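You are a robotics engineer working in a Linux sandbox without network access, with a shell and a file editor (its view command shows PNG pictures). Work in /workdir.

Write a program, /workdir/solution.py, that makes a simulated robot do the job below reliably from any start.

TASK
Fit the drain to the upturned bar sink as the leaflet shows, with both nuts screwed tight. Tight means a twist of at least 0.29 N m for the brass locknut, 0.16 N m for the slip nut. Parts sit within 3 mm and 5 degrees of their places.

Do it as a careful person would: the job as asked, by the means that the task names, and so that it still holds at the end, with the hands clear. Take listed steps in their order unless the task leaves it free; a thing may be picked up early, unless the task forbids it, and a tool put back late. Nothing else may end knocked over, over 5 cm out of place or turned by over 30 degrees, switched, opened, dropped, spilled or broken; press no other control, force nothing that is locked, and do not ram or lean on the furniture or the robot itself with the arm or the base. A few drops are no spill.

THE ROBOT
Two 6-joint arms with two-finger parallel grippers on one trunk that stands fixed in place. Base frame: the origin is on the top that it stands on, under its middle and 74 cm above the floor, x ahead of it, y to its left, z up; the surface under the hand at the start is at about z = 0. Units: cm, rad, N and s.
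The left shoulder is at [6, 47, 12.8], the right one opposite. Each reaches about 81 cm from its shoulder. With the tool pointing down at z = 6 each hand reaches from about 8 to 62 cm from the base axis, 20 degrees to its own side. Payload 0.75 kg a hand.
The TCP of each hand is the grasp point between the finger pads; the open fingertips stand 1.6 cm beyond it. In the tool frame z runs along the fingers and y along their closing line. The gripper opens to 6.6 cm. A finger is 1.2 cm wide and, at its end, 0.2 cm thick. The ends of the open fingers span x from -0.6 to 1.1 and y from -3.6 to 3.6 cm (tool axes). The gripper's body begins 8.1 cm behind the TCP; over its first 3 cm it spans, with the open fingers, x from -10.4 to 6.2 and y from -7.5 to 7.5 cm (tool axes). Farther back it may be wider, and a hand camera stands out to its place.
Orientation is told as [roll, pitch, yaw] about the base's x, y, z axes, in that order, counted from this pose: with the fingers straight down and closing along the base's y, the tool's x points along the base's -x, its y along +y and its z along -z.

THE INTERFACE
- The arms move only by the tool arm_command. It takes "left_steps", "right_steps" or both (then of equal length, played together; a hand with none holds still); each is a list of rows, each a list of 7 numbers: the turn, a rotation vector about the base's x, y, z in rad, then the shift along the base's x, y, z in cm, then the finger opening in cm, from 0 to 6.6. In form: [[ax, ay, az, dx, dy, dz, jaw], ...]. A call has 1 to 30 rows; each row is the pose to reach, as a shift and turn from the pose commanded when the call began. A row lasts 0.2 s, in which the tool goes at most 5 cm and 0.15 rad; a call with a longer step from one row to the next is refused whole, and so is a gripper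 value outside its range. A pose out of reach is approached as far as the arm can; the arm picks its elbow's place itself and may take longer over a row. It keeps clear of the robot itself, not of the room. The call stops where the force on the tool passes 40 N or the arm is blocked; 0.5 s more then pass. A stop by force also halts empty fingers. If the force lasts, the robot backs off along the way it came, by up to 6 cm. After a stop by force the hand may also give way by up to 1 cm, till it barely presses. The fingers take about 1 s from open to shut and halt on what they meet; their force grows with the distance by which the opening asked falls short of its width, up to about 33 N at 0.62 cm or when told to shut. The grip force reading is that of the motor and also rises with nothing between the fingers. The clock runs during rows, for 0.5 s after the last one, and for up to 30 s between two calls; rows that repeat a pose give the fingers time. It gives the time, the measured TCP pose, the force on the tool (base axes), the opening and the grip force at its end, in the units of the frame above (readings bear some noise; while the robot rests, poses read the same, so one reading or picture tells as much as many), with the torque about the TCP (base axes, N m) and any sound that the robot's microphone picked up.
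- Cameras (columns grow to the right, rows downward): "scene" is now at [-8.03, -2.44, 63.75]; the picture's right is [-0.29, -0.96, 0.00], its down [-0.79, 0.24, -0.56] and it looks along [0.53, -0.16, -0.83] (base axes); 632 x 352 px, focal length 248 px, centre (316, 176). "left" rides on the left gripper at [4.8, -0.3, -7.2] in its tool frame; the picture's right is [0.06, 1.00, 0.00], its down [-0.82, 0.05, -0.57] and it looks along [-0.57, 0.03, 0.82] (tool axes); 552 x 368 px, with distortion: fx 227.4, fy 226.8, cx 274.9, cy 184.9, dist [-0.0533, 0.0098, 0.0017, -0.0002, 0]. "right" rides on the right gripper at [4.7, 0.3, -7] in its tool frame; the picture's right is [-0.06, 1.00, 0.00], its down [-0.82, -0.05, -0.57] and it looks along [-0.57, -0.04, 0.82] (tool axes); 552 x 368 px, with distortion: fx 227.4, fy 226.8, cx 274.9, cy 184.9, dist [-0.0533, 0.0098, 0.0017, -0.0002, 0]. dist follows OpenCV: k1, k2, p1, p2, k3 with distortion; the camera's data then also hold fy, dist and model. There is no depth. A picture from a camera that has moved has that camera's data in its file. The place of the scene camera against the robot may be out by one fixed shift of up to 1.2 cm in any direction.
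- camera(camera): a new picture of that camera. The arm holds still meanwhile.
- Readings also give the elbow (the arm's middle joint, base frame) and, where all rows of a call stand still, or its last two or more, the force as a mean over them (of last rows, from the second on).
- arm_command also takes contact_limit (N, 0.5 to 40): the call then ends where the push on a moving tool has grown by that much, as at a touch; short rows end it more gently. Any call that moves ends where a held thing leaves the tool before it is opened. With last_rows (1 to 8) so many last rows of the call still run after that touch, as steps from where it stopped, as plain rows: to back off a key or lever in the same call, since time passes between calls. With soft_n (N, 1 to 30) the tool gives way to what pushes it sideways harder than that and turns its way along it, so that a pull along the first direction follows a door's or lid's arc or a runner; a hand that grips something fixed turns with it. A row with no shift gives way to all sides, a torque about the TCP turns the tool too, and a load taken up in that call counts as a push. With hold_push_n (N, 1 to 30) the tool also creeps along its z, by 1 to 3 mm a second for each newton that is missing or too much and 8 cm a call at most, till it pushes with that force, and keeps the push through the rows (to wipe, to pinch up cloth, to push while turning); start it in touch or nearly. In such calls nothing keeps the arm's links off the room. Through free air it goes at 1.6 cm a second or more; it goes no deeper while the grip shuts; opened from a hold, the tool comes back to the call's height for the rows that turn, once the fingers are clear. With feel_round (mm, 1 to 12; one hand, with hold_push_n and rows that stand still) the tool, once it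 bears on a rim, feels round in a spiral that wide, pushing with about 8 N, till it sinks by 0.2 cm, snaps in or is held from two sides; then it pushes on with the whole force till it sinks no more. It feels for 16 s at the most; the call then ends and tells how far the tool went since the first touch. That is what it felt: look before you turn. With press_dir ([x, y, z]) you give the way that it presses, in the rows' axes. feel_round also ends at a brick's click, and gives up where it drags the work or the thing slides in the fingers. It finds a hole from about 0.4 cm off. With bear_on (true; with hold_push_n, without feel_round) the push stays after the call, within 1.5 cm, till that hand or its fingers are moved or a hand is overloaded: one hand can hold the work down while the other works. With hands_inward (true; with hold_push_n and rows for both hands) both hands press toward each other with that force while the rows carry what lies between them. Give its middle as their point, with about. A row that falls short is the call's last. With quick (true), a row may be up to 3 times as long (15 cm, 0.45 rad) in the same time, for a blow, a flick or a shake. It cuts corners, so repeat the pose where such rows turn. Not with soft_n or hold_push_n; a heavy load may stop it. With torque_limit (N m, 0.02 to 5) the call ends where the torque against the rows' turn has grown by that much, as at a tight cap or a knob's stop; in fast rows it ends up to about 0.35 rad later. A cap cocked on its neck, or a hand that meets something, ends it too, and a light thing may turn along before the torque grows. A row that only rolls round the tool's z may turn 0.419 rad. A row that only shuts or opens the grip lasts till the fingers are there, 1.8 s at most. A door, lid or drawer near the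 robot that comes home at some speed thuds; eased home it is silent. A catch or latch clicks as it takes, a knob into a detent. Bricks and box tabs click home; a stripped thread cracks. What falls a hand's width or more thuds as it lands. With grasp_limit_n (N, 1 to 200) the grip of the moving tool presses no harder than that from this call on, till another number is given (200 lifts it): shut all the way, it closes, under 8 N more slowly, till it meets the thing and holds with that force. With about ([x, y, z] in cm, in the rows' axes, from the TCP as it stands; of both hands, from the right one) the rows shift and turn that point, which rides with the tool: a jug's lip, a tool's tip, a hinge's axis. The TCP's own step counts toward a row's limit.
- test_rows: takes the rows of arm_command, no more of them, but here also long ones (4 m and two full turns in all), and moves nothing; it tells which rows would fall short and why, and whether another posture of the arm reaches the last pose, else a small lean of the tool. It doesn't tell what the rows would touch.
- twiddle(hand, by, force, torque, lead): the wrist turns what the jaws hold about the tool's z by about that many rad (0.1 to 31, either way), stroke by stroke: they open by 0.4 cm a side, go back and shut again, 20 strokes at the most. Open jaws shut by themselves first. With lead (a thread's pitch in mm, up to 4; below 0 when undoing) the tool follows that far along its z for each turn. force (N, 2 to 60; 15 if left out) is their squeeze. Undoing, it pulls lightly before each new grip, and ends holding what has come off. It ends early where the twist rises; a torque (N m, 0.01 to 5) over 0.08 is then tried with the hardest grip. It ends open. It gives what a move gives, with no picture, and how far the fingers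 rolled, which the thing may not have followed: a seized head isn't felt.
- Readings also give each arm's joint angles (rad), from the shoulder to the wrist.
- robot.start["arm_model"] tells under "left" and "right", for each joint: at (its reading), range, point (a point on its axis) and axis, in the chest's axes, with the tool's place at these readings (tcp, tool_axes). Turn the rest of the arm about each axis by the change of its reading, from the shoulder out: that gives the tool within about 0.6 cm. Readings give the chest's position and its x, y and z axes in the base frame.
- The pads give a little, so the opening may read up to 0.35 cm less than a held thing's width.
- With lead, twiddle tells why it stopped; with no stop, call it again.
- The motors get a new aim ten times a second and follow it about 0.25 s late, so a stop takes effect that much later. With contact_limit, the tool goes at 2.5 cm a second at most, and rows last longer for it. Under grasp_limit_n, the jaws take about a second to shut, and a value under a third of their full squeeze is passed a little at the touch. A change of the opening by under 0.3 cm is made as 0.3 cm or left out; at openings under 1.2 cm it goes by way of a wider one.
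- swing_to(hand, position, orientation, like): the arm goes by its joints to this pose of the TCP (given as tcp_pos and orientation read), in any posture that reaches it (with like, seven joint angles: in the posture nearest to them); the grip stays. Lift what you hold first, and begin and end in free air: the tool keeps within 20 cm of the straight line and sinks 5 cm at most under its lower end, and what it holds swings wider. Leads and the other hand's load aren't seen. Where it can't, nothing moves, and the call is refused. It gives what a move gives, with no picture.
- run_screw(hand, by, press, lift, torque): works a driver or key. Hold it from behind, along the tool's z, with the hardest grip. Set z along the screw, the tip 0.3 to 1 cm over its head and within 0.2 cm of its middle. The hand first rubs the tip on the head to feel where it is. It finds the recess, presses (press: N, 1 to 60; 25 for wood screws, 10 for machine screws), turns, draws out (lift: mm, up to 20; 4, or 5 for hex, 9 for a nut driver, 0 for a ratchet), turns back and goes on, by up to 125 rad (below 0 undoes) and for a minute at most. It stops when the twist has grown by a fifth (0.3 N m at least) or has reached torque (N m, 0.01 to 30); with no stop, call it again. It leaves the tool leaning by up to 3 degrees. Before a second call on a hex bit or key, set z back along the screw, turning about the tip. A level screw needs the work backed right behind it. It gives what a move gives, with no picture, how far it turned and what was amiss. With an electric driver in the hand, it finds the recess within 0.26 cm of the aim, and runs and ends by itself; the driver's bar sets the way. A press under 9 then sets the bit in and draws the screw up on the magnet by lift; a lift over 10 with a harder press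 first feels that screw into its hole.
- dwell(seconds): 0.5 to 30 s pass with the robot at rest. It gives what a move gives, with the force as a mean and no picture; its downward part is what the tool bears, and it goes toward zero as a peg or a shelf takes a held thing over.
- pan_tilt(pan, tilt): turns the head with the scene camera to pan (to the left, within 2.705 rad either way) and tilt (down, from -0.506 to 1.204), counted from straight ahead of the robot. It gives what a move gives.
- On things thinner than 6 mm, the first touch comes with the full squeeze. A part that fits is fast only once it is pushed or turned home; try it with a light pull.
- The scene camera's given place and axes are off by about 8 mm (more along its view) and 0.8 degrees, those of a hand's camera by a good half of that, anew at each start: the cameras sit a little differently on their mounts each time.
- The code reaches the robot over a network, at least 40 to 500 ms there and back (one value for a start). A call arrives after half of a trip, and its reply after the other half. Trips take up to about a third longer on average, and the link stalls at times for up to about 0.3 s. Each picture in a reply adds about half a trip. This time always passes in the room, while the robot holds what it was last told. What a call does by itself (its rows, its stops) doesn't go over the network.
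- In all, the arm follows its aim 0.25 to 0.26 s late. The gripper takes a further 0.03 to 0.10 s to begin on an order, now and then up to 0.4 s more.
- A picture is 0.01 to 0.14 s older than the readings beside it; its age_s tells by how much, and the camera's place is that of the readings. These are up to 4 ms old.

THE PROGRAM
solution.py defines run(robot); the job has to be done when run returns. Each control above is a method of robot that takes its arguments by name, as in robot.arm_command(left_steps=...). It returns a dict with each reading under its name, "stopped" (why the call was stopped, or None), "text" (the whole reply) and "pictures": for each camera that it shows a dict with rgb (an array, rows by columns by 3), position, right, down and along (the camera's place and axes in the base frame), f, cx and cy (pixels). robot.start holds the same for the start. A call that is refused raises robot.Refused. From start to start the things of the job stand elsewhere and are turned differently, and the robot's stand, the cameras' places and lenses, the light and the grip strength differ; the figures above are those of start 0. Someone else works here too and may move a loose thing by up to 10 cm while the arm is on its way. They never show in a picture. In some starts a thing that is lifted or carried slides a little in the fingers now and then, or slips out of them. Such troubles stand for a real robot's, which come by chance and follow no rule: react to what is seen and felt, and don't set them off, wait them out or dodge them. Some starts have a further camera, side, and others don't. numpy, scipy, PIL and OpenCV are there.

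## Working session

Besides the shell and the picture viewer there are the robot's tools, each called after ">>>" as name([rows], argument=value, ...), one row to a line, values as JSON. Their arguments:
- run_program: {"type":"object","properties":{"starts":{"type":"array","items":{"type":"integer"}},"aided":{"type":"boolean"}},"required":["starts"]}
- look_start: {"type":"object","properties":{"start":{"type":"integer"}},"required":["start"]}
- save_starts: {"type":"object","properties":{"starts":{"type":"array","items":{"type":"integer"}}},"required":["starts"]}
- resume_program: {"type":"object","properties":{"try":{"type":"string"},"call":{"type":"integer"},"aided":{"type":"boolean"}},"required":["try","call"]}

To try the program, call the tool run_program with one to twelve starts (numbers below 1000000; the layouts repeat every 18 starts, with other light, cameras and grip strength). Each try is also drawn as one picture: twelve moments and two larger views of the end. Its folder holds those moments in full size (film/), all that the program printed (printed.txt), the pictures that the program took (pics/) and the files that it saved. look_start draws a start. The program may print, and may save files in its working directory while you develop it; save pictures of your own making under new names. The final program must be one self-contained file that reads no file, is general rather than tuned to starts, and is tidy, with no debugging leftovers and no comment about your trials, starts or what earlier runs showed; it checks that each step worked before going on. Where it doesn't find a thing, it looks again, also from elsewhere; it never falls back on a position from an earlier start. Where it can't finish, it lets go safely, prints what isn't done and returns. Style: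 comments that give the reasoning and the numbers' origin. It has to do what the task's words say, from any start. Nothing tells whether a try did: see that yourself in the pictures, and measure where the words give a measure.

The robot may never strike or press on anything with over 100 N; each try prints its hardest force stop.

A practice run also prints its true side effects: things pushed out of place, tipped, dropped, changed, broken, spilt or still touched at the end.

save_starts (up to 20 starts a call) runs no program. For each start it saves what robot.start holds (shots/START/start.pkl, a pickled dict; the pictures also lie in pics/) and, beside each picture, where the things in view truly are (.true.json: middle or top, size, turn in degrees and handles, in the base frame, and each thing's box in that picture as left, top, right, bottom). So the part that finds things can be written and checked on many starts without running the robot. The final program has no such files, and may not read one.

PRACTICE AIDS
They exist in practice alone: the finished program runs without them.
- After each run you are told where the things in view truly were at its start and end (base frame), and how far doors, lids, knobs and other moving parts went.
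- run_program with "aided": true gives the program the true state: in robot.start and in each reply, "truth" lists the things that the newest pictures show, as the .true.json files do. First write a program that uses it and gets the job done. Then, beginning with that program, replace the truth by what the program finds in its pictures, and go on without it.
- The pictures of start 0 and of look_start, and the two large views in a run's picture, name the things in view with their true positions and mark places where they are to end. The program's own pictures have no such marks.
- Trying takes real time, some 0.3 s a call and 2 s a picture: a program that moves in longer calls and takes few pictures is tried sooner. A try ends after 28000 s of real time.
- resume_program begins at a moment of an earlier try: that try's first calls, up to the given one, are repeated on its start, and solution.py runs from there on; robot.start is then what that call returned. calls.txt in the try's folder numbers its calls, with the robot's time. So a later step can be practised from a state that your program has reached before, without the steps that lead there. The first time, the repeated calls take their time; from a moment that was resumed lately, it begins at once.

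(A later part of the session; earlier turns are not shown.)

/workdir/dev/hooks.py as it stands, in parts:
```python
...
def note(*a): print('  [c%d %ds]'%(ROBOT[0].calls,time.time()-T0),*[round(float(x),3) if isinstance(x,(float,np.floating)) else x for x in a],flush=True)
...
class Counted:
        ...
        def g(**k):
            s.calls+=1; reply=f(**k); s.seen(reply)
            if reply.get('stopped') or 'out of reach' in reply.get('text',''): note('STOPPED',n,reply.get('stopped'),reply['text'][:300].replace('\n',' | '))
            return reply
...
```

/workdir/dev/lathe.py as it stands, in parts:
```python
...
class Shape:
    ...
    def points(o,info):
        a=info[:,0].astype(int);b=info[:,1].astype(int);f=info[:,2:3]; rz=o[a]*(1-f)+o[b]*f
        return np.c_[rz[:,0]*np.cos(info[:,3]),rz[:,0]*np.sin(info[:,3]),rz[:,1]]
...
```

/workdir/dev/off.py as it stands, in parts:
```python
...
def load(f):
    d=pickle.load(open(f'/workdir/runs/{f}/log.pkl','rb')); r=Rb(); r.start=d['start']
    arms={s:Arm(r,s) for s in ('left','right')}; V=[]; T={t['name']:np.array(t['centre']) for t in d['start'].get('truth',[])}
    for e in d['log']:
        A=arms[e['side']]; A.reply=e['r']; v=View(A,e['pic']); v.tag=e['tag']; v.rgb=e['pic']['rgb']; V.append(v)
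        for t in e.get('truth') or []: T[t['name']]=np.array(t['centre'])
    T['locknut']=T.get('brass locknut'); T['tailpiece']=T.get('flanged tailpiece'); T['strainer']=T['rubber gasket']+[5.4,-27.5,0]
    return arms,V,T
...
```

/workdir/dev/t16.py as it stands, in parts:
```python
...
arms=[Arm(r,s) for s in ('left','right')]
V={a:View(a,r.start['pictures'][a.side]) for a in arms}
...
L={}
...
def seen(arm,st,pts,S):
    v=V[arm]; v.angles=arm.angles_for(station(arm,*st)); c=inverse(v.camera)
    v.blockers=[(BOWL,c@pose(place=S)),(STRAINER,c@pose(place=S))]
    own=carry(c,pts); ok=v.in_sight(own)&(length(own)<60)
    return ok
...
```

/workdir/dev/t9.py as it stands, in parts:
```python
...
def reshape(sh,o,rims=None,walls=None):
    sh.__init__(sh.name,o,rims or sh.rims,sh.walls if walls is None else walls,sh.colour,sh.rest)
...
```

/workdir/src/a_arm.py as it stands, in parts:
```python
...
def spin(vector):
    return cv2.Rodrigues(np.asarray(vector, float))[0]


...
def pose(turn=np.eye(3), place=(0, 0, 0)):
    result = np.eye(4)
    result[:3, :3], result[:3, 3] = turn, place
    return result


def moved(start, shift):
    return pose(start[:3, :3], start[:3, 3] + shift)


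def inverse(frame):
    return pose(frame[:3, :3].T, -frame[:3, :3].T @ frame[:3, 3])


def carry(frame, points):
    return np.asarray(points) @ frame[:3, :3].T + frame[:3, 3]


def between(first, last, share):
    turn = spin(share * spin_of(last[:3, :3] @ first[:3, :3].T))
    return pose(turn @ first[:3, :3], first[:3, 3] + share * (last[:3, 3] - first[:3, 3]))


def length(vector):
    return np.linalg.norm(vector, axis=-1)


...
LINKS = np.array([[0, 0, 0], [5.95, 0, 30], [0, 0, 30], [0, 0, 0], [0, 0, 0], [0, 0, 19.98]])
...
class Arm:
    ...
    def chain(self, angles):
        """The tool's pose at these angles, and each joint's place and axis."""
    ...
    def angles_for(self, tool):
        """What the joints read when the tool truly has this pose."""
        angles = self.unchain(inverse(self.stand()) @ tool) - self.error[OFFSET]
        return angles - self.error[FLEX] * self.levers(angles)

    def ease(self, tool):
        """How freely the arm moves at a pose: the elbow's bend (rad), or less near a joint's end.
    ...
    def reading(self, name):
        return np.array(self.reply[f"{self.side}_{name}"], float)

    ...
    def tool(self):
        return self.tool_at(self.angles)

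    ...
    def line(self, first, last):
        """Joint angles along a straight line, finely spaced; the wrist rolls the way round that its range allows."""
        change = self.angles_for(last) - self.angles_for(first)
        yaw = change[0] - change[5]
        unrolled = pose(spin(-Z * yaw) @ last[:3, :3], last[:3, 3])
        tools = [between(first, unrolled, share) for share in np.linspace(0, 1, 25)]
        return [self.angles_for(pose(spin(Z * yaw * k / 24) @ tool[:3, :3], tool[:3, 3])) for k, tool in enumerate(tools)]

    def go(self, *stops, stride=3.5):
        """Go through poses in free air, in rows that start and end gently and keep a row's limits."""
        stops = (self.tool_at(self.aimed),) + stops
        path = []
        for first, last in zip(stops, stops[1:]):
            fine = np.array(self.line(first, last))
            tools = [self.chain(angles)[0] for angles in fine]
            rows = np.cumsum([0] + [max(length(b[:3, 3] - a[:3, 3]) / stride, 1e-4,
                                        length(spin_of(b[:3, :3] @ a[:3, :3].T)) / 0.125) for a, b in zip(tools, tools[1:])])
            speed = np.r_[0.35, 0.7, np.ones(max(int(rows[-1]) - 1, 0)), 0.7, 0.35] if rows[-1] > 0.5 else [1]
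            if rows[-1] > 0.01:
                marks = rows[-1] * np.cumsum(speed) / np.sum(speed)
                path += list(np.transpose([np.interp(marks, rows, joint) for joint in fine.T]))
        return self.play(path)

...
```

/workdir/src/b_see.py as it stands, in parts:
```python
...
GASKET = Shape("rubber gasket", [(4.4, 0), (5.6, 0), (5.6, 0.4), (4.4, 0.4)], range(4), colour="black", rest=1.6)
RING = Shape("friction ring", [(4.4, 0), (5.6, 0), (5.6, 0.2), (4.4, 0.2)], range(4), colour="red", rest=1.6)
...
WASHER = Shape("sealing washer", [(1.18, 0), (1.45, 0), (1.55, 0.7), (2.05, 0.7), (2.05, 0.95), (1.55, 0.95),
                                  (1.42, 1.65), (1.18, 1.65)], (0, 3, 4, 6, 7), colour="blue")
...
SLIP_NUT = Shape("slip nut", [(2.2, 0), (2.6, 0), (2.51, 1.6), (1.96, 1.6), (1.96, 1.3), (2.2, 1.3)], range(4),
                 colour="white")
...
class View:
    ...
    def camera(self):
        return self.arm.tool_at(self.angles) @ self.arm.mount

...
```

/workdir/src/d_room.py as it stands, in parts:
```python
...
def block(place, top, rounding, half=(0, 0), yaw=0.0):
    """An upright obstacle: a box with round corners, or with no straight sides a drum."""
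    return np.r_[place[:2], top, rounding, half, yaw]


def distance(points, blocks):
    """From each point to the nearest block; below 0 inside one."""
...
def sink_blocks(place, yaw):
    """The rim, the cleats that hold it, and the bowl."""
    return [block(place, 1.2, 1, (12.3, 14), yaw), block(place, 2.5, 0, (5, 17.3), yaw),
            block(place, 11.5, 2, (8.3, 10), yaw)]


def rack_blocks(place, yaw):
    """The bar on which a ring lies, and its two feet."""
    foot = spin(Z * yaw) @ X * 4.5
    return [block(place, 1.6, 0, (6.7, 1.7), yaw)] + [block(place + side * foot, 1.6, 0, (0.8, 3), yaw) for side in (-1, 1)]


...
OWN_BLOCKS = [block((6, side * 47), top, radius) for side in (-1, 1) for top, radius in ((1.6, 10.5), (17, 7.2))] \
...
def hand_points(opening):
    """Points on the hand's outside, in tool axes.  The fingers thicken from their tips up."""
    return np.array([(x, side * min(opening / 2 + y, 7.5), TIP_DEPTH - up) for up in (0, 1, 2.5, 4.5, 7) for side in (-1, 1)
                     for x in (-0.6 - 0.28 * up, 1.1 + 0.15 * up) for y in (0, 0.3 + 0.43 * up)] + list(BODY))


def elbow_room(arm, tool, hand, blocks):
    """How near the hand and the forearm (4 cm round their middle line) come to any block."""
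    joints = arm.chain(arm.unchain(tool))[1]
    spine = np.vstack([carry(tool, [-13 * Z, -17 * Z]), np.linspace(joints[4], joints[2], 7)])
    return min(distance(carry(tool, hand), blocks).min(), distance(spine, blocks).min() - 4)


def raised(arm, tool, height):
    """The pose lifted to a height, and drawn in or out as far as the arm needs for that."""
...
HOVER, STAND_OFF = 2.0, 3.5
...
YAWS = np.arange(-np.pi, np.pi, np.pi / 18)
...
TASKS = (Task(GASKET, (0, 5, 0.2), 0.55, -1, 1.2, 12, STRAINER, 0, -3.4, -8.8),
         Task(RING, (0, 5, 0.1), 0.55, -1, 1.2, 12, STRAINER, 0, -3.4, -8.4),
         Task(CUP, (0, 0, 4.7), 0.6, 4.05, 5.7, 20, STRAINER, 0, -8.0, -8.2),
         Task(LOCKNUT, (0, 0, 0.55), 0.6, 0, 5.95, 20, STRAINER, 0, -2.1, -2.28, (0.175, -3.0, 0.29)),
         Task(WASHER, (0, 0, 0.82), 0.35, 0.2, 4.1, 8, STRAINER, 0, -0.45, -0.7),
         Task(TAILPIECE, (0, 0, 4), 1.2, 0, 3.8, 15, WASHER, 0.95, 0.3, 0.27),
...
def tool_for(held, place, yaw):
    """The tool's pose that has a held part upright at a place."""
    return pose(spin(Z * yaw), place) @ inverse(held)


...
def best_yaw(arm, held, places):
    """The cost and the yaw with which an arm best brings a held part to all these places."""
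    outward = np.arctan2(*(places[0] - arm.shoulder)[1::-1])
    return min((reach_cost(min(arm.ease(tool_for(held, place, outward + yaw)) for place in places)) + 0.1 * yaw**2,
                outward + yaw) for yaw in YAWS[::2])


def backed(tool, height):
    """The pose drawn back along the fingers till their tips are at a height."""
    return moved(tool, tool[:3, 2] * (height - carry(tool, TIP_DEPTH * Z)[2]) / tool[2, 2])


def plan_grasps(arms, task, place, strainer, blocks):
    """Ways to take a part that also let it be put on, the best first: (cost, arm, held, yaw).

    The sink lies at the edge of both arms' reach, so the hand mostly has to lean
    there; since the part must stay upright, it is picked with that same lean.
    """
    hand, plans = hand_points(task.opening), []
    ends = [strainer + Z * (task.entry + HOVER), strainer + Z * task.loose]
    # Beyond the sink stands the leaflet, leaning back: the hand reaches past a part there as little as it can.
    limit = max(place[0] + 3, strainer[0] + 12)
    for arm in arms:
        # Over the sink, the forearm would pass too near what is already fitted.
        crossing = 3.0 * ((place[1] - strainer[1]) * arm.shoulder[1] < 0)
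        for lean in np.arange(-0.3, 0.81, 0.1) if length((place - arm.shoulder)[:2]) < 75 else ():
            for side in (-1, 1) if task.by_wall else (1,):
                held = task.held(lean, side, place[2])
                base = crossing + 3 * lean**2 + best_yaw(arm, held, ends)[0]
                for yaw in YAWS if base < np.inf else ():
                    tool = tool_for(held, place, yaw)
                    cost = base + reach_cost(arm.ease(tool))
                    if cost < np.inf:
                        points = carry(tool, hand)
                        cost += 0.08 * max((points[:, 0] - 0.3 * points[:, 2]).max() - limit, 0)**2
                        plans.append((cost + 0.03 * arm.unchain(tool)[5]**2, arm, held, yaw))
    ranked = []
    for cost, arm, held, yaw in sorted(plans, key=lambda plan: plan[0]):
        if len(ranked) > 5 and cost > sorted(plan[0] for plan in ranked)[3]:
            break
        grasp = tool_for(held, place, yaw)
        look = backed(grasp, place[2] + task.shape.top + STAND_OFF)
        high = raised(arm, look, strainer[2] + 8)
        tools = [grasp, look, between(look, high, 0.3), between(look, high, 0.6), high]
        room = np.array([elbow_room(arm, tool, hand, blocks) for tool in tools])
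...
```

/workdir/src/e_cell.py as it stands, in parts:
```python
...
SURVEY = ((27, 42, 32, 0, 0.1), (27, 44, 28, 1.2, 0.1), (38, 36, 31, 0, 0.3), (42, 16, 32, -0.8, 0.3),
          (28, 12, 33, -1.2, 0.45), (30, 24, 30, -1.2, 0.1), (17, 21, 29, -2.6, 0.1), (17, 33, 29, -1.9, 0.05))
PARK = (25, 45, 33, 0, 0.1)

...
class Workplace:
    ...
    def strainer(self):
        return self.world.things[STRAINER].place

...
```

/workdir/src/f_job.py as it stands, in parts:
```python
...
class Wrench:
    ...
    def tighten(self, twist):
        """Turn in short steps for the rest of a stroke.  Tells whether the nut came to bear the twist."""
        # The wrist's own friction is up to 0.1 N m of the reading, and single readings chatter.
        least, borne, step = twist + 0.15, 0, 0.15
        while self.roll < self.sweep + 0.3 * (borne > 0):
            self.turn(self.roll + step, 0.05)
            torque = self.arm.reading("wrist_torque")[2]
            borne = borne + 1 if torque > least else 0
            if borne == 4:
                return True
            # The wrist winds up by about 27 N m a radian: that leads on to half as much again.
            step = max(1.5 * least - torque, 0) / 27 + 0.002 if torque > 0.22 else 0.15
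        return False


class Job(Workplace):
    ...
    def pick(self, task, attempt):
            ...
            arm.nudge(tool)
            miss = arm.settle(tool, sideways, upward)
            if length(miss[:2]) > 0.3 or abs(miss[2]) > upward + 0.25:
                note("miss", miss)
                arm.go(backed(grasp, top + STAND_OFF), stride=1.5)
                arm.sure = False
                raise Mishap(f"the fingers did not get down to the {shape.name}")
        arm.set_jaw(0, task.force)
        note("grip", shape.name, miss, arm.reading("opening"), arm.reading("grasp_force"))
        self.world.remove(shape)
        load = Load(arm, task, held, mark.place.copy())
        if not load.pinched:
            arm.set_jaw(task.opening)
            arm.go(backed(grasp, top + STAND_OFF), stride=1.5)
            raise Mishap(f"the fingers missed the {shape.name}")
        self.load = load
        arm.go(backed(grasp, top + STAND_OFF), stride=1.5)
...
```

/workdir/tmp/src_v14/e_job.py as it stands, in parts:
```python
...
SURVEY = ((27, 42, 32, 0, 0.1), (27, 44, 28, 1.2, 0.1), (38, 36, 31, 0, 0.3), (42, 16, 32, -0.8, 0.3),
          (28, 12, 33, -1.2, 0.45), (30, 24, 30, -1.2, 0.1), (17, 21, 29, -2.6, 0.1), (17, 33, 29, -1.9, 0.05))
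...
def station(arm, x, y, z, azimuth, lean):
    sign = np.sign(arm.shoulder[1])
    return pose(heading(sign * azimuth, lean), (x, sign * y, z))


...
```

```bash
cd /workdir; cat > dev/t17.py <<'E'
import sys; sys.argv=['x']; __name__='m'
exec(open('/workdir/dev/t16.py').read())
a=arms[1]; S=np.array([27.4,0,19.96]); g=np.mgrid[-2:56:3,-56:-4:3]; pts=np.c_[g.reshape(2,-1).T,np.full(g[0].size,0.5)]
ok=(distance(pts*[1,1,0],OWN_BLOCKS+sink_blocks(S,0))>2); 
def worth(arm,st):
    v=V[arm]; s=seen(arm,st,pts,S)&seen(arm,st,pts+[2,2,0],S)&seen(arm,st,pts-[2,2,0],S)&seen(arm,st,pts+[2,-2,0],S)&seen(arm,st,pts-[2,-2,0],S)
    return s*np.clip((62-length(pts-v.camera[:3,3]))/22,0,1)
base=sum(worth(b,st) for b in arms for st in SURVEY[:7])
C=[]
for x in (14,20,26,32,38):
  for y in (20,26,32,38,44):
    for z in (27,31):
      for az in (-3.0,-2.6,-2.2,-1.9,-1.5,-1.0,0.6,1.2,1.8,2.3):
        for lean in (-0.15,0.05,0.25):
            st=(x,y,z,az,lean); t=station(a,*st); q=a.angles_for(t)
            if a.ease(t)>0.25 and abs(q[5])<2.6 and carry(t,hand_points(6.6))[:,1].min()>-55: C.append((st,worth(a,st)))
print(len(C))
for k in range(3):
    C.sort(key=lambda c:(np.exp(-1.2*(base+c[1]))*ok).sum())
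    for st,w in C[:4]: print(st,(np.exp(-1.2*(base+w))*ok).sum(),a.ease(station(a,*st)),a.angles_for(station(a,*st)))
    base=base+C[0][1]
    for x,row,o in zip(g[0][::-1,0],base.reshape(g[0].shape)[::-1,::-1],ok.reshape(g[0].shape)[::-1,::-1]): print('%3d '%x+''.join('%2d'%min(round(k*2),19) if m else '  ' for k,m in zip(row,o)))
E
python3 dev/t17.py
```

```text
903
(26, 38, 31, -2.6, -0.15) 30.35008109388782 0.29273179015344375 [ 0.544 -0.473  1.755 -0.136  1.787 -2.09 ]
(26, 38, 27, -2.6, -0.15) 30.660876425142288 0.25270672400827765 [ 0.544 -0.503  1.913 -0.133  1.66  -2.073]
(32, 38, 27, -2.6, 0.05) 30.78117952459198 0.7775300011581445 [ 0.306 -0.249  1.699  0.038  1.725 -2.289]
(26, 32, 31, 1.8, -0.15) 30.860540185163025 0.3841201827353615 [ 0.559 -0.397  1.699  0.107  1.733  2.382]
 55  6 6 6 6 3 5 5 3 4 6 6 6 4 4 4 3 2 2
 52  8 7 7 5 5 5 3 3 4 5 6 5 5 5 5 3 3 2
 49  910 7 5 5 5 4 4 4 5 7 5 5 5 5 3 3 2
 46 1010 7 5 5 6 5 6 4 5 3 6 6 6 5 3 3 2
 43  910 6 5 5 6 6 6 6 6 4 6 6 6 6 4 3 2
 40          5 5 6 4 4 4 4 4 4 4 4 4 4 4
 37            5 6 6 6 4 4 4 4 4 4 4 4 4
 34            5 6 6 4 4 4 4 6 4 4 4 4 4
 31            4 4 6 4 4 4 4 6 6 6 4 4 4
 28            4 4 4 4 4 4 4 4 6 6 6 4 4
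 25            2 2 2 2 4 4 4 4 6 6 6 6 6
 22            2 2 2 2 2 2 2 2 4 4 4 4 4
 19            6 2 2 2 2 2 2 2 2 4 4 4 4
 16            6 4 2 2 2 2 2           4
 13          5 4 4 4 4 2 2              
 10  4 6 6 6 6 4 4 4 4 4 4              
  7  4 5 5 5 4 4 3 3 4 4                
  4    4 5 5 4 4 3 3 3 3                
  1    3 4 3 3 3 1 3 3 3 3              
 -2    3 4 3 2 3 1 1 1 3 3              
(26, 38, 31, -1.0, -0.15) 16.154139064044884 0.5248139819640797 [ 0.489 -0.344  1.655 -0.079  1.961 -0.536]
(20, 44, 27, -1.0, 0.25) 16.394789477601037 0.43883955392946894 [-0.102 -0.801  2.088  0.226  1.736 -1.051]
(26, 38, 27, -1.0, -0.15) 16.58310388158249 0.4914932914081451 [ 0.489 -0.369  1.812 -0.076  1.829 -0.525]
(20, 44, 31, -1.0, 0.05) 16.666240070110042 0.6632624625301 [ 0.159 -0.68   1.872  0.04   1.916 -0.827]
 55  6 6 6 7 4 6 6 4 4 6 6 6 4 4 4 4 3 3
 52  8 8 8 6 5 6 4 5 4 5 6 5 5 5 5 4 4 4
 49  910 7 6 6 6 5 5 5 5 7 5 5 5 6 4 4 3
 46 1111 8 6 7 7 7 7 5 5 3 6 6 6 7 5 5 3
 43 1010 7 6 6 7 7 7 7 7 4 6 6 6 7 5 5 3
 40          7 6 7 5 6 5 6 4 4 6 6 6 5 5
 37            7 7 7 7 6 6 6 6 6 6 6 6 5
 34            7 8 7 6 6 6 6 8 6 6 6 6 6
 31            5 5 8 6 6 6 6 8 8 8 6 6 4
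 28            5 6 6 6 6 6 6 6 8 8 8 4 4
 25            4 4 4 4 6 6 6 6 8 8 6 6 6
 22            2 2 2 4 4 4 4 4 6 6 4 4 4
 19            6 2 2 4 4 4 4 4 4 4 4 4 4
 16            6 4 2 4 4 4 4           4
 13          5 4 4 5 6 4 4              
 10  4 6 6 6 6 4 5 5 5 6 6              
  7  4 5 5 5 4 5 5 5 5 5                
  4    4 5 5 5 5 5 5 5 5                
  1    3 4 4 4 4 2 4 5 5 3              
 -2    3 4 4 3 4 2 2 2 3 3              
(26, 44, 27, -2.2, -0.15) 9.341188525463865 0.5563475872032944 [ 0.288 -0.547  1.942 -0.142  1.694 -1.933]
(32, 38, 27, -2.6, -0.15) 9.42127755331519 0.6019948867441077 [ 0.423 -0.329  1.778 -0.123  1.606 -2.187]
(32, 26, 31, 1.8, 0.05) 9.617523217820303 0.7705125299518645 [ 0.697 -0.021  1.321 -0.032  1.882  2.488]
(26, 32, 31, 1.8, -0.15) 9.63471540599453 0.3841201827353615 [ 0.559 -0.397  1.699  0.107  1.733  2.382]
 55  6 6 6 8 5 7 7 5 5 7 7 6 4 4 4 4 3 3
 52  8 8 8 6 6 7 6 6 5 6 8 7 5 5 5 4 4 4
 49  910 7 6 6 7 6 7 7 7 9 7 5 5 6 4 4 3
 46 1111 8 6 7 7 8 9 7 7 5 8 8 6 7 5 5 3
 43 1010 7 6 6 7 7 7 9 9 6 8 8 6 7 5 5 3
 40          7 6 7 5 6 7 8 6 6 8 6 6 5 5
 37            7 7 7 7 6 8 8 8 8 8 6 6 5
 34            7 8 7 6 6 8 810 8 8 6 6 6
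 31            5 5 8 6 6 8 8101010 8 6 4
 28            5 6 6 6 8 8 8 8101010 6 4
 25            5 6 6 6 8 8 8 81010 8 8 6
 22            4 4 4 6 6 6 6 6 8 8 6 6 6
 19            7 4 4 6 6 6 6 6 6 6 6 6 6
 16            7 6 4 6 6 6 6           6
 13          7 6 6 7 7 6 6              
 10  4 6 7 7 7 5 7 7 7 7 8              
  7  4 6 6 6 5 6 6 7 7 7                
  4    4 6 6 6 6 6 6 6 7                
  1    3 5 5 5 5 3 6 6 6 3              
 -2    3 4 4 4 4 3 3 4 3 3              
```

```bash
cd /workdir; python3 - <<'E'
def sub(path,a,b):
    s=open(path).read(); assert s.count(a)==1,(path,a,s.count(a)); open(path,'w').write(s.replace(a,b))
A='src/a_arm.py'
sub(A,'''        """Joint angles along a straight line, finely spaced; the wrist rolls the way round that its range allows."""
        change = self.angles_for(last) - self.angles_for(first)
        yaw = change[0] - change[5]
        unrolled = pose(spin(-Z * yaw) @ last[:3, :3], last[:3, 3])
        tools = [between(first, unrolled, share) for share in np.linspace(0, 1, 25)]
        return [self.angles_for(pose(spin(Z * yaw * k / 24) @ tool[:3, :3], tool[:3, 3])) for k, tool in enumerate(tools)]
''','''        """Joint angles on the way from pose to pose, finely spaced.

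        The way bends round the shoulder, since a straight line past it would throw the
        elbow out; the wrist rolls the way round that its range allows.
        """
        change = self.angles_for(last) - self.angles_for(first)
        # In a short move the TCP keeps to its line, and the hand turns about it.
        swing, yaw = change[0] * (length((last - first)[:2, 3]) > 10), change[0] - change[5]

        def turned(tool, share):
            return pose(spin(Z * yaw * share) @ tool[:3, :3], self.shoulder + spin(Z * swing * share) @ (tool[:3, 3] - self.shoulder))
        return [self.angles_for(turned(between(first, turned(last, -1), share), share)) for share in np.linspace(0, 1, 25)]
''')
C='src/e_cell.py'
sub(C,'''(17, 21, 29, -2.6, 0.1), (17, 33, 29, -1.9, 0.05))''','''(17, 21, 29, -2.6, 0.1), (27, 38, 30, -2.6, -0.15),
          (26, 44, 27, -2.2, -0.15), (26, 38, 31, -1.0, -0.15))''')
F='src/f_job.py'
sub(F,'''            # The wrist winds up by about 27 N m a radian: that leads on to half as much again.
            step = max(1.5 * least - torque, 0) / 27 + 0.002 if torque > 0.22 else 0.15
''','''            # Shorter steps once the nut bites, and next to none when it bears half as much again.
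            step = 0.15 if torque < 0.22 else 0.05 if torque < 1.5 * least else 0.004
''')
sub(F,'''note("grip", shape.name, miss, arm.reading("opening")''','''note("grip", shape.name, miss, arm.tool[:3, 3] - grasp[:3, 3], arm.reading("opening")''')
D='src/d_room.py'
sub(D,'''    limit = max(place[0] + 3, strainer[0] + 12)
''','''    limit = max(place[0] + 3, strainer[0] + 12)
    # Likewise sideways past the arms' feet, where a wall may be.
    side_limit = max(abs(place[1]) + 3, 56)
''')
sub(D,'''                        cost += 0.08 * max((points[:, 0] - 0.3 * points[:, 2]).max() - limit, 0)**2
''','''                        cost += 0.08 * max((points[:, 0] - 0.3 * points[:, 2]).max() - limit, 0)**2
                        cost += 0.03 * max(np.abs(points[:, 1]).max() - side_limit, 0)**2
''')
E
cat > dev/t18.py <<'E'
import sys; LAY=list(map(int,sys.argv[1:])); sys.argv=['x']; __name__='m'
exec(open('/workdir/dev/t16.py').read())
def leaflet(s):
    for f in glob.glob(f'/workdir/shots/{s}/pics/*.true.json'):
        for t in json.load(open(f))['things']:
            if t['name']=='drain leaflet': return t
def check(arm,stops,blocks,S,lf,hand,skip=0):
    e=9;k=-9;room=99;wall=99;leaf=99
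    for n,(a,b) in enumerate(zip(stops,stops[1:])):
        for q in arm.line(a,b)[::2]:
            t=arm.chain(q)[0]; e=min(e,arm.ease(t)); k=max(k,30*np.sin(q[1])*np.sin(q[0])*np.sign(arm.shoulder[1]))
            room=min(room,elbow_room(arm,t,hand,blocks)); P=carry(t,hand); wall=min(wall,P[:,1].min()-(S[1]-70))
            if lf:
                yaw=np.radians(lf['yaw']+90); o=(P-lf['centre'])@spin(Z*yaw); m=(np.abs(o[:,1])<22)&(P[:,2]<28)
                if m.any(): leaf=min(leaf,(-9.65+P[m,2]*0.3-o[m,0]).min())
    return np.array([e,-k,room,wall,leaf])
if not LAY:
  for arm in arms:
    st=[station(arm,*x) for x in (PARK,)+SURVEY+(PARK,)]
    for a,b in zip(st,st[1:]): print(check(arm,[a,b],OWN_BLOCKS,[0,10,0],None,hand_points(6.6)))
for s in LAY:
    T=dict(L[s]); S=T[GASKET]+[5.4,-27.5,18.36]; lf=leaflet(s)
    fix=OWN_BLOCKS+sink_blocks(S,0)+rack_blocks(T[GASKET],0)+rack_blocks(T[RING],0)+[block(S,20,2.4),block(S,16,5.6)]
    print('layout',s,S,'leaflet',lf and lf['centre'])
    for task in TASKS:
        if task.shape not in T: continue
        P=T.pop(task.shape); blocks=fix+[block(p,p[2]+sh.top,sh.radius) for sh,p in T.items()]
        t0=time.time(); pl=plan_grasps(arms,task,P,S,blocks)
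        if not pl: print('  ',task.shape.name,P,'NONE'); continue
        c,arm,held,yaw=pl[0]; G=tool_for(held,P,yaw); look=backed(G,P[2]+task.shape.top+STAND_OFF)
        lean=np.arcsin(inverse(held)[0,2]); c2,y2=best_yaw(arm,held,[S+Z*(task.entry+HOVER),S+Z*task.loose])
        hover=tool_for(held,S+Z*(task.entry+HOVER),y2); aside=0 if task.by_wall else task.shape.radius+2.5
        hover=max((moved(hover,hover[:3,1]*side*aside) for side in (-1,1)),key=arm.ease)
        h=25+8.3*(task.shape is SLIP_NUT); h2=h+0.8*task.shape.top; pk=station(arm,*PARK); hand=hand_points(task.opening)
        r1=check(arm,[pk,raised(arm,look,h),look],blocks,S,lf,hand); r2=check(arm,[look,raised(arm,look,h2),raised(arm,hover,h2),hover],blocks,S,lf,hand)
        r=np.minimum(r1,r2); bad=r[0]<0.12 or r[1]<-9 or r[2]<1.5 or r[3]<4 or r[4]<3
        print('   %-15s'%task.shape.name,P[:2],arm.side,'cost %.2f lean %.1f room %.1f'%(c,lean,elbow_room(arm,G,hand,blocks)),r1.round(2),r2.round(2),'BAD'*int(bad))
E
python3 dev/t18.py; (python3 dev/t18.py 0 1 2 3 4 5 6 7 8 > tmp/a.txt & python3 dev/t18.py 9 10 11 12 13 14 15 16 17 > tmp/b.txt; wait); cat tmp/a.txt tmp/b.txt | grep -E "layout|BAD|NONE|cost [3-9]"
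```

```text
[ 0.644 -3.557 17.979 94.5   99.   ]
[ 0.635 -3.654 13.866 93.777 99.   ]
[ 0.644 -3.564 13.866 88.5   99.   ]
[ 0.709 -2.609 20.04  68.151 99.   ]
[ 0.709 -1.672 20.04  65.259 99.   ]
[ 0.749 -2.508 20.885 65.287 99.   ]
[ 0.355 -6.452 14.505 71.382 99.   ]
[ 0.295 -7.053 14.505 72.938 99.   ]
[ 0.346 -6.539 12.795 88.679 99.   ]
[ 0.471 -5.289 12.795 86.06  99.   ]
[ 0.525 -4.752 17.238 86.06  99.   ]
[ 0.644 -3.557 17.979  7.5   99.   ]
[ 0.635 -3.654 13.866  5.841 99.   ]
[ 0.644 -3.564 13.866  5.841 99.   ]
[ 0.709 -2.609 20.04  16.5   99.   ]
[ 0.709 -1.672 20.04  33.68  99.   ]
[ 0.749 -2.508 20.885 27.949 99.   ]
[ 0.355 -6.452 14.505 27.949 99.   ]
[ 0.295 -7.053 14.505 14.158 99.   ]
[ 0.346 -6.539 12.795  9.367 99.   ]
[ 0.471 -5.289 12.795  9.367 99.   ]
[ 0.525 -4.752 17.238  7.5   99.   ]
layout 0 [32.4  -5.   19.96] leaflet None
layout 1 [22.4   0.   19.96] leaflet [50.3, 24.1, 13.3]
   sealing washer  [ 11.9 -22. ] right cost 0.14 lean 0.1 room 2.8 [ 0.1  -9.02  4.38 17.5  99.  ] [ 0.22 -7.79  2.35 40.12 99.  ] BAD
layout 2 [22.4   0.   19.96] leaflet [50.8, 22.9, 13.3]
   sealing washer  [ 30.6 -17.2] right cost 7.39 lean 0.8 room 0.3 [ 0.52 -4.76  5.6  17.5  99.  ] [ 0.61 -3.88  2.09 35.12 32.06] 
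layout 3 [32.4  10.   19.96] leaflet [60.5, 35.9, 13.3]
layout 4 [27.4   5.   19.96] leaflet [55.9, 39.7, 13.3]
   locknut         [  4.1 -10. ] right cost 0.82 lean 0.5 room 3.2 [ 0.03 -9.71  4.97 12.5  99.  ] [ 0.35 -6.46  1.94 41.35 99.  ] BAD
layout 5 [27.4  -5.   19.96] leaflet [55.3, 30.1, 13.3]
layout 6 [27.4   0.   19.96] leaflet [55.8, 27.9, 13.3]
layout 7 [27.4  10.   19.96] leaflet [54.5, 34.9, 13.3]
   slip nut        [35.9 58.5] left cost 0.75 lean -0.2 room 8.4 [ 0.62 -1.83 11.94 97.5   5.3 ] [-0.07  0.   10.35 66.96  5.3 ] BAD
layout 8 [27.4   0.   19.96] leaflet [57.3, 20.7, 13.3]
   locknut         [  8.  -32.8] right cost 3.94 lean 0.5 room 0.5 [ 0.26 -7.4   3.03 17.5  99.  ] [ 0.29 -7.13  1.94 32.24 24.77] 
   sealing washer  [  2.2 -15.9] right cost 0.09 lean 0.1 room 3.6 [ 0.05 -9.46  4.03 17.5  99.  ] [ 0.33 -6.75  1.13 45.99 25.  ] BAD
layout 9 [27.4   0.   19.96] leaflet [57.1, 23.8, 13.3]
   slip nut        [21.5 41.5] left cost 0.82 lean 0.4 room 2.5 [-0.01 -1.83  4.   99.   17.24] [-0.12 -1.03  4.   60.75 17.24] BAD
layout 10 [32.4   0.   19.96] leaflet None
layout 11 [32.4  -5.   19.96] leaflet [61.6, 28.8, 13.3]
layout 12 [27.4  -5.   19.96] leaflet [56.7, 22.5, 13.3]
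layout 13 [22.4   5.   19.96] leaflet [50.1, 31.8, 13.3]
   locknut         [  6.5 -31.3] right cost 0.87 lean -0.3 room 3.4 [ 0.1  -9.01  5.34 12.5  99.  ] [ 0.17 -8.32  0.59 30.51 99.  ] BAD
   slip nut        [19.9 50.4] left cost 0.88 lean -0.3 room 2.4 [-0.01 -1.83  4.24 99.    9.81] [-0.12 -1.93  4.24 66.14  9.81] BAD
layout 14 [27.4   0.   19.96] leaflet [54.9, 33.7, 13.3]
   sealing washer  [  1.6 -23.5] right cost 0.16 lean 0.1 room 8.8 [ -0.04 -10.43   7.76  17.5   99.  ] [ 0.16 -8.42  2.35 37.59 99.  ] BAD
layout 15 [32.4   5.   19.96] leaflet [59.3, 21.2, 13.3]
layout 16 [32.4   0.   19.96] leaflet [60.6, 35.5, 13.3]
layout 17 [27.4  -5.   19.96] leaflet [55.7, 18.3, 13.3]
   sealing washer [  8.6 -34.1   0. ] NONE
```

```bash
cd /workdir; python3 - <<'E'
def sub(path,a,b):
    s=open(path).read(); assert s.count(a)==1,(path,a,s.count(a)); open(path,'w').write(s.replace(a,b))
A='src/a_arm.py'
s=open(A).read(); i=s.index('        change = self.angles_for(last) - self.angles_for(first)'); j=s.index('    def go(self')
s=s[:i]+'''        change = self.angles_for(last) - self.angles_for(first)
        yaw, shares = change[0] - change[5], np.linspace(0, 1, 25)
        unrolled = pose(spin(-Z * yaw) @ last[:3, :3], last[:3, 3])
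        tools = [between(first, unrolled, share) for share in shares]
        tools = [pose(spin(Z * yaw * share) @ tool[:3, :3], tool[:3, 3]) for tool, share in zip(tools, shares)]
        if abs(yaw) + abs(change[0]) > 0.3:
            wrists = [(carry(tool, -LINKS[5]) - self.shoulder) * [1, 1, 0] for tool in tools]
            growth = length(wrists[-1]) / length(wrists[0]) - 1
            swing = np.arctan2(*wrists[-1][1::-1]) - np.arctan2(*wrists[0][1::-1])
            tools = [moved(tool, spin(Z * swing * share) @ wrists[0] * (1 + growth * share) - wrist)
                     for tool, wrist, share in zip(tools, wrists, shares)]
        return [self.angles_for(tool) for tool in tools]

'''+s[j:]
s=s.replace("The way bends round the shoulder, since a straight line past it would throw the\n        elbow out; the wrist rolls the way round that its range allows.","Where the arm swings, the wrist goes in an arc round the shoulder, since a straight line\n        past it would throw the elbow out; it rolls the way round that its range allows.")
open(A,'w').write(s)
sub('src/e_cell.py','PARK = (25, 45, 33, 0, 0.1)','PARK = (31, 43, 34, 0, 0.1)')
E
cat > dev/t19.py <<'E'
import sys; sys.argv=['x']; __name__='m'
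exec(open('/workdir/dev/t16.py').read())
T=dict(L[17]); S=T[GASKET]+[5.4,-27.5,18.36]; task=TASKS[4]; P=T[WASHER]; arm=arms[1]
blocks=OWN_BLOCKS+sink_blocks(S,0); hand=hand_points(task.opening)
for lean in np.arange(-0.5,0.81,0.1):
    held=task.held(lean,1,0); b=best_yaw(arm,held,[S+Z*2,S])
    for yaw in YAWS:
        g=tool_for(held,P,yaw); look=backed(g,5.15); high=raised(arm,look,28)
        tools=[g, look, between(look, high, 0.3), between(look, high, 0.6), high]
        e=[arm.ease(t) for t in tools]; room=[elbow_room(arm,t,hand,blocks) for t in tools]
        if e[0]>0.1 and room[0]>0: print('%.1f %.2f'%(lean,yaw),'%.2f'%b[0],np.round(e,2),np.round(room,1))
E
python3 dev/t19.py | head -70
```

```text
-0.5 0.70 0.19 [0.82 0.64 0.3  0.11 0.07] [ 0.2  2.9  5.3  6.  11.7]
-0.5 0.87 0.19 [0.86 0.67 0.32 0.13 0.09] [ 0.7  1.6  4.7  6.6 12. ]
-0.5 1.05 0.19 [0.89 0.7  0.34 0.14 0.09] [ 1.2  1.9  4.9  7.2 12.3]
-0.5 1.22 0.19 [0.9  0.72 0.34 0.14 0.09] [ 1.7  1.7  4.8  7.7 12.6]
-0.5 1.40 0.19 [0.91 0.72 0.34 0.13 0.08] [ 2.   2.5  5.   8.  12.8]
-0.5 1.57 0.19 [0.9  0.7  0.32 0.11 0.05] [ 1.5  4.8  6.6  7.5 12.5]
-0.5 1.75 0.19 [0.87 0.67 0.28 0.07 0.02] [ 1.   5.4  6.8  7.  12.2]
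-0.5 1.92 0.19 [ 0.83  0.63  0.23  0.02 -0.03] [ 0.5  5.   6.3  6.5 11.9]
-0.5 2.09 0.19 [ 0.78  0.56  0.17 -0.04 -0.08] [ 0.1  4.7  5.7  5.9 11.6]
-0.4 0.70 0.19 [0.59 0.37 0.2  0.19 0.36] [ 0.2  3.8  5.7  9.  15. ]
-0.4 0.87 0.19 [0.62 0.4  0.19 0.16 0.3 ] [ 0.6  3.1  5.5  9.  14.7]
-0.4 1.05 0.19 [0.64 0.42 0.21 0.17 0.31] [ 1.1  3.4  5.7  9.5 15.1]
-0.4 1.22 0.19 [0.65 0.42 0.21 0.17 0.3 ] [ 1.6  3.2  5.6 10.  15. ]
-0.4 1.40 0.19 [0.65 0.42 0.2  0.16 0.29] [ 2.   3.6  5.8 10.3 12.8]
-0.4 1.57 0.19 [0.64 0.4  0.18 0.14 0.3 ] [ 1.5  4.7  7.2  9.9 11.2]
-0.4 1.75 0.19 [0.62 0.37 0.18 0.16 0.32] [1.  4.4 7.8 9.9 9.8]
-0.4 1.92 0.19 [0.58 0.33 0.13 0.12 0.32] [ 0.5  4.   7.5  9.4 10. ]
-0.4 2.09 0.19 [0.53 0.27 0.11 0.12 0.36] [0.1 3.8 7.2 9.4 8.5]
-0.3 0.70 0.19 [ 0.35  0.09 -0.    0.06  0.32] [ 0.2  2.6  6.6  9.7 16.1]
-0.3 0.87 0.19 [0.37 0.11 0.02 0.08 0.35] [ 0.6  2.7  6.7 10.2 16.5]
-0.3 1.05 0.19 [0.39 0.13 0.02 0.09 0.37] [ 1.1  3.   6.9 10.7 15. ]
-0.3 1.22 0.19 [0.4  0.13 0.03 0.09 0.37] [ 1.6  3.3  6.8 11.2 13.9]
-0.3 1.40 0.19 [0.39 0.12 0.02 0.08 0.37] [ 2.   3.7  7.  11.5 11.8]
-0.3 1.57 0.19 [ 0.38  0.1  -0.    0.06  0.35] [ 1.5  3.2  7.1 11.1 10. ]
-0.3 1.75 0.19 [ 0.36  0.07 -0.03  0.03  0.32] [ 1.   2.9  6.9 10.6  9.3]
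-0.3 1.92 0.19 [ 0.32  0.03 -0.08 -0.01  0.29] [ 0.5  2.7  6.7 10.1  9.5]
-0.3 2.09 0.19 [ 0.27 -0.03 -0.1   0.    0.33] [ 0.1  2.6  6.8 10.1  8. ]
-0.2 0.87 0.11 [ 0.12 -0.18 -0.19 -0.05  0.31] [ 0.6  1.4  5.9 10.9 15.5]
-0.2 1.05 0.11 [ 0.13 -0.17 -0.18 -0.05  0.32] [ 0.6  1.6  6.  11.4 14.3]
-0.2 1.22 0.11 [ 0.14 -0.17 -0.18 -0.05  0.33] [ 1.   1.9  6.3 11.9 13.4]
-0.2 1.40 0.11 [ 0.13 -0.18 -0.19 -0.05  0.32] [ 1.3  2.3  6.5 12.2 11.5]
-0.2 1.57 0.11 [ 0.12 -0.2  -0.21 -0.07  0.31] [ 0.8  1.8  6.2 11.8  9.8]
0.5 -2.44 0.00 [0.42 0.45 0.25 0.07 0.03] [ 0.   2.6  5.7  5.9 11.4]
0.5 -2.27 0.00 [0.25 0.27 0.27 0.08 0.04] [ 0.1  2.9  6.3  6.4 11.7]
0.5 -1.40 0.00 [ 0.13  0.15  0.21  0.02 -0.03] [ 0.3  3.2  6.7  6.8 11.9]
0.5 -1.22 0.00 [ 0.3   0.32  0.18 -0.03 -0.08] [ 0.   2.8  6.1  6.3 11.6]
0.5 -1.05 0.00 [ 0.46  0.5   0.12 -0.09 -0.13] [ 0.   2.5  5.5  5.7 11.3]
0.6 -2.44 0.00 [0.32 0.36 0.47 0.29 0.02] [ 0.3  4.2  6.3  6.4 11.8]
0.6 -2.27 0.00 [ 0.18  0.21  0.29  0.31 -0.01] [ 0.7  4.5  6.9  7.  12.2]
0.6 -1.22 0.00 [0.22 0.25 0.34 0.22 0.  ] [ 0.6  4.6  6.7  6.9 12.1]
0.6 -1.05 0.00 [0.36 0.4  0.39 0.16 0.04] [ 0.2  4.1  6.1  6.3 11.7]
0.7 -2.44 0.00 [ 0.25  0.29  0.4   0.51 -0.11] [ 0.3  3.8  6.5  7.1 12.2]
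0.7 -2.27 0.00 [ 0.13  0.16  0.24  0.33 -0.15] [ 0.8  3.2  6.2  7.7 12.7]
0.7 -1.22 0.00 [ 0.16  0.2   0.29  0.38 -0.14] [ 0.6  5.7  7.4  7.6 11.3]
0.7 -1.05 0.00 [ 0.28  0.33  0.45  0.41 -0.1 ] [ 0.2  5.2  6.7  6.9 12. ]
0.8 -2.62 0.00 [ 0.29  0.34  0.49  0.51 -0.2 ] [ 0.   2.6  5.8  7.1 12.1]
0.8 -2.44 0.00 [ 0.19  0.24  0.35  0.47 -0.25] [ 0.4  2.3  5.2  7.9 12.7]
0.8 -1.22 0.00 [ 0.12  0.15  0.24  0.34 -0.28] [0.7 6.3 8.  8.4 9. ]
0.8 -1.05 0.00 [ 0.22  0.27  0.39  0.48 -0.23] [ 0.3  5.8  7.5  7.7 10.1]
```

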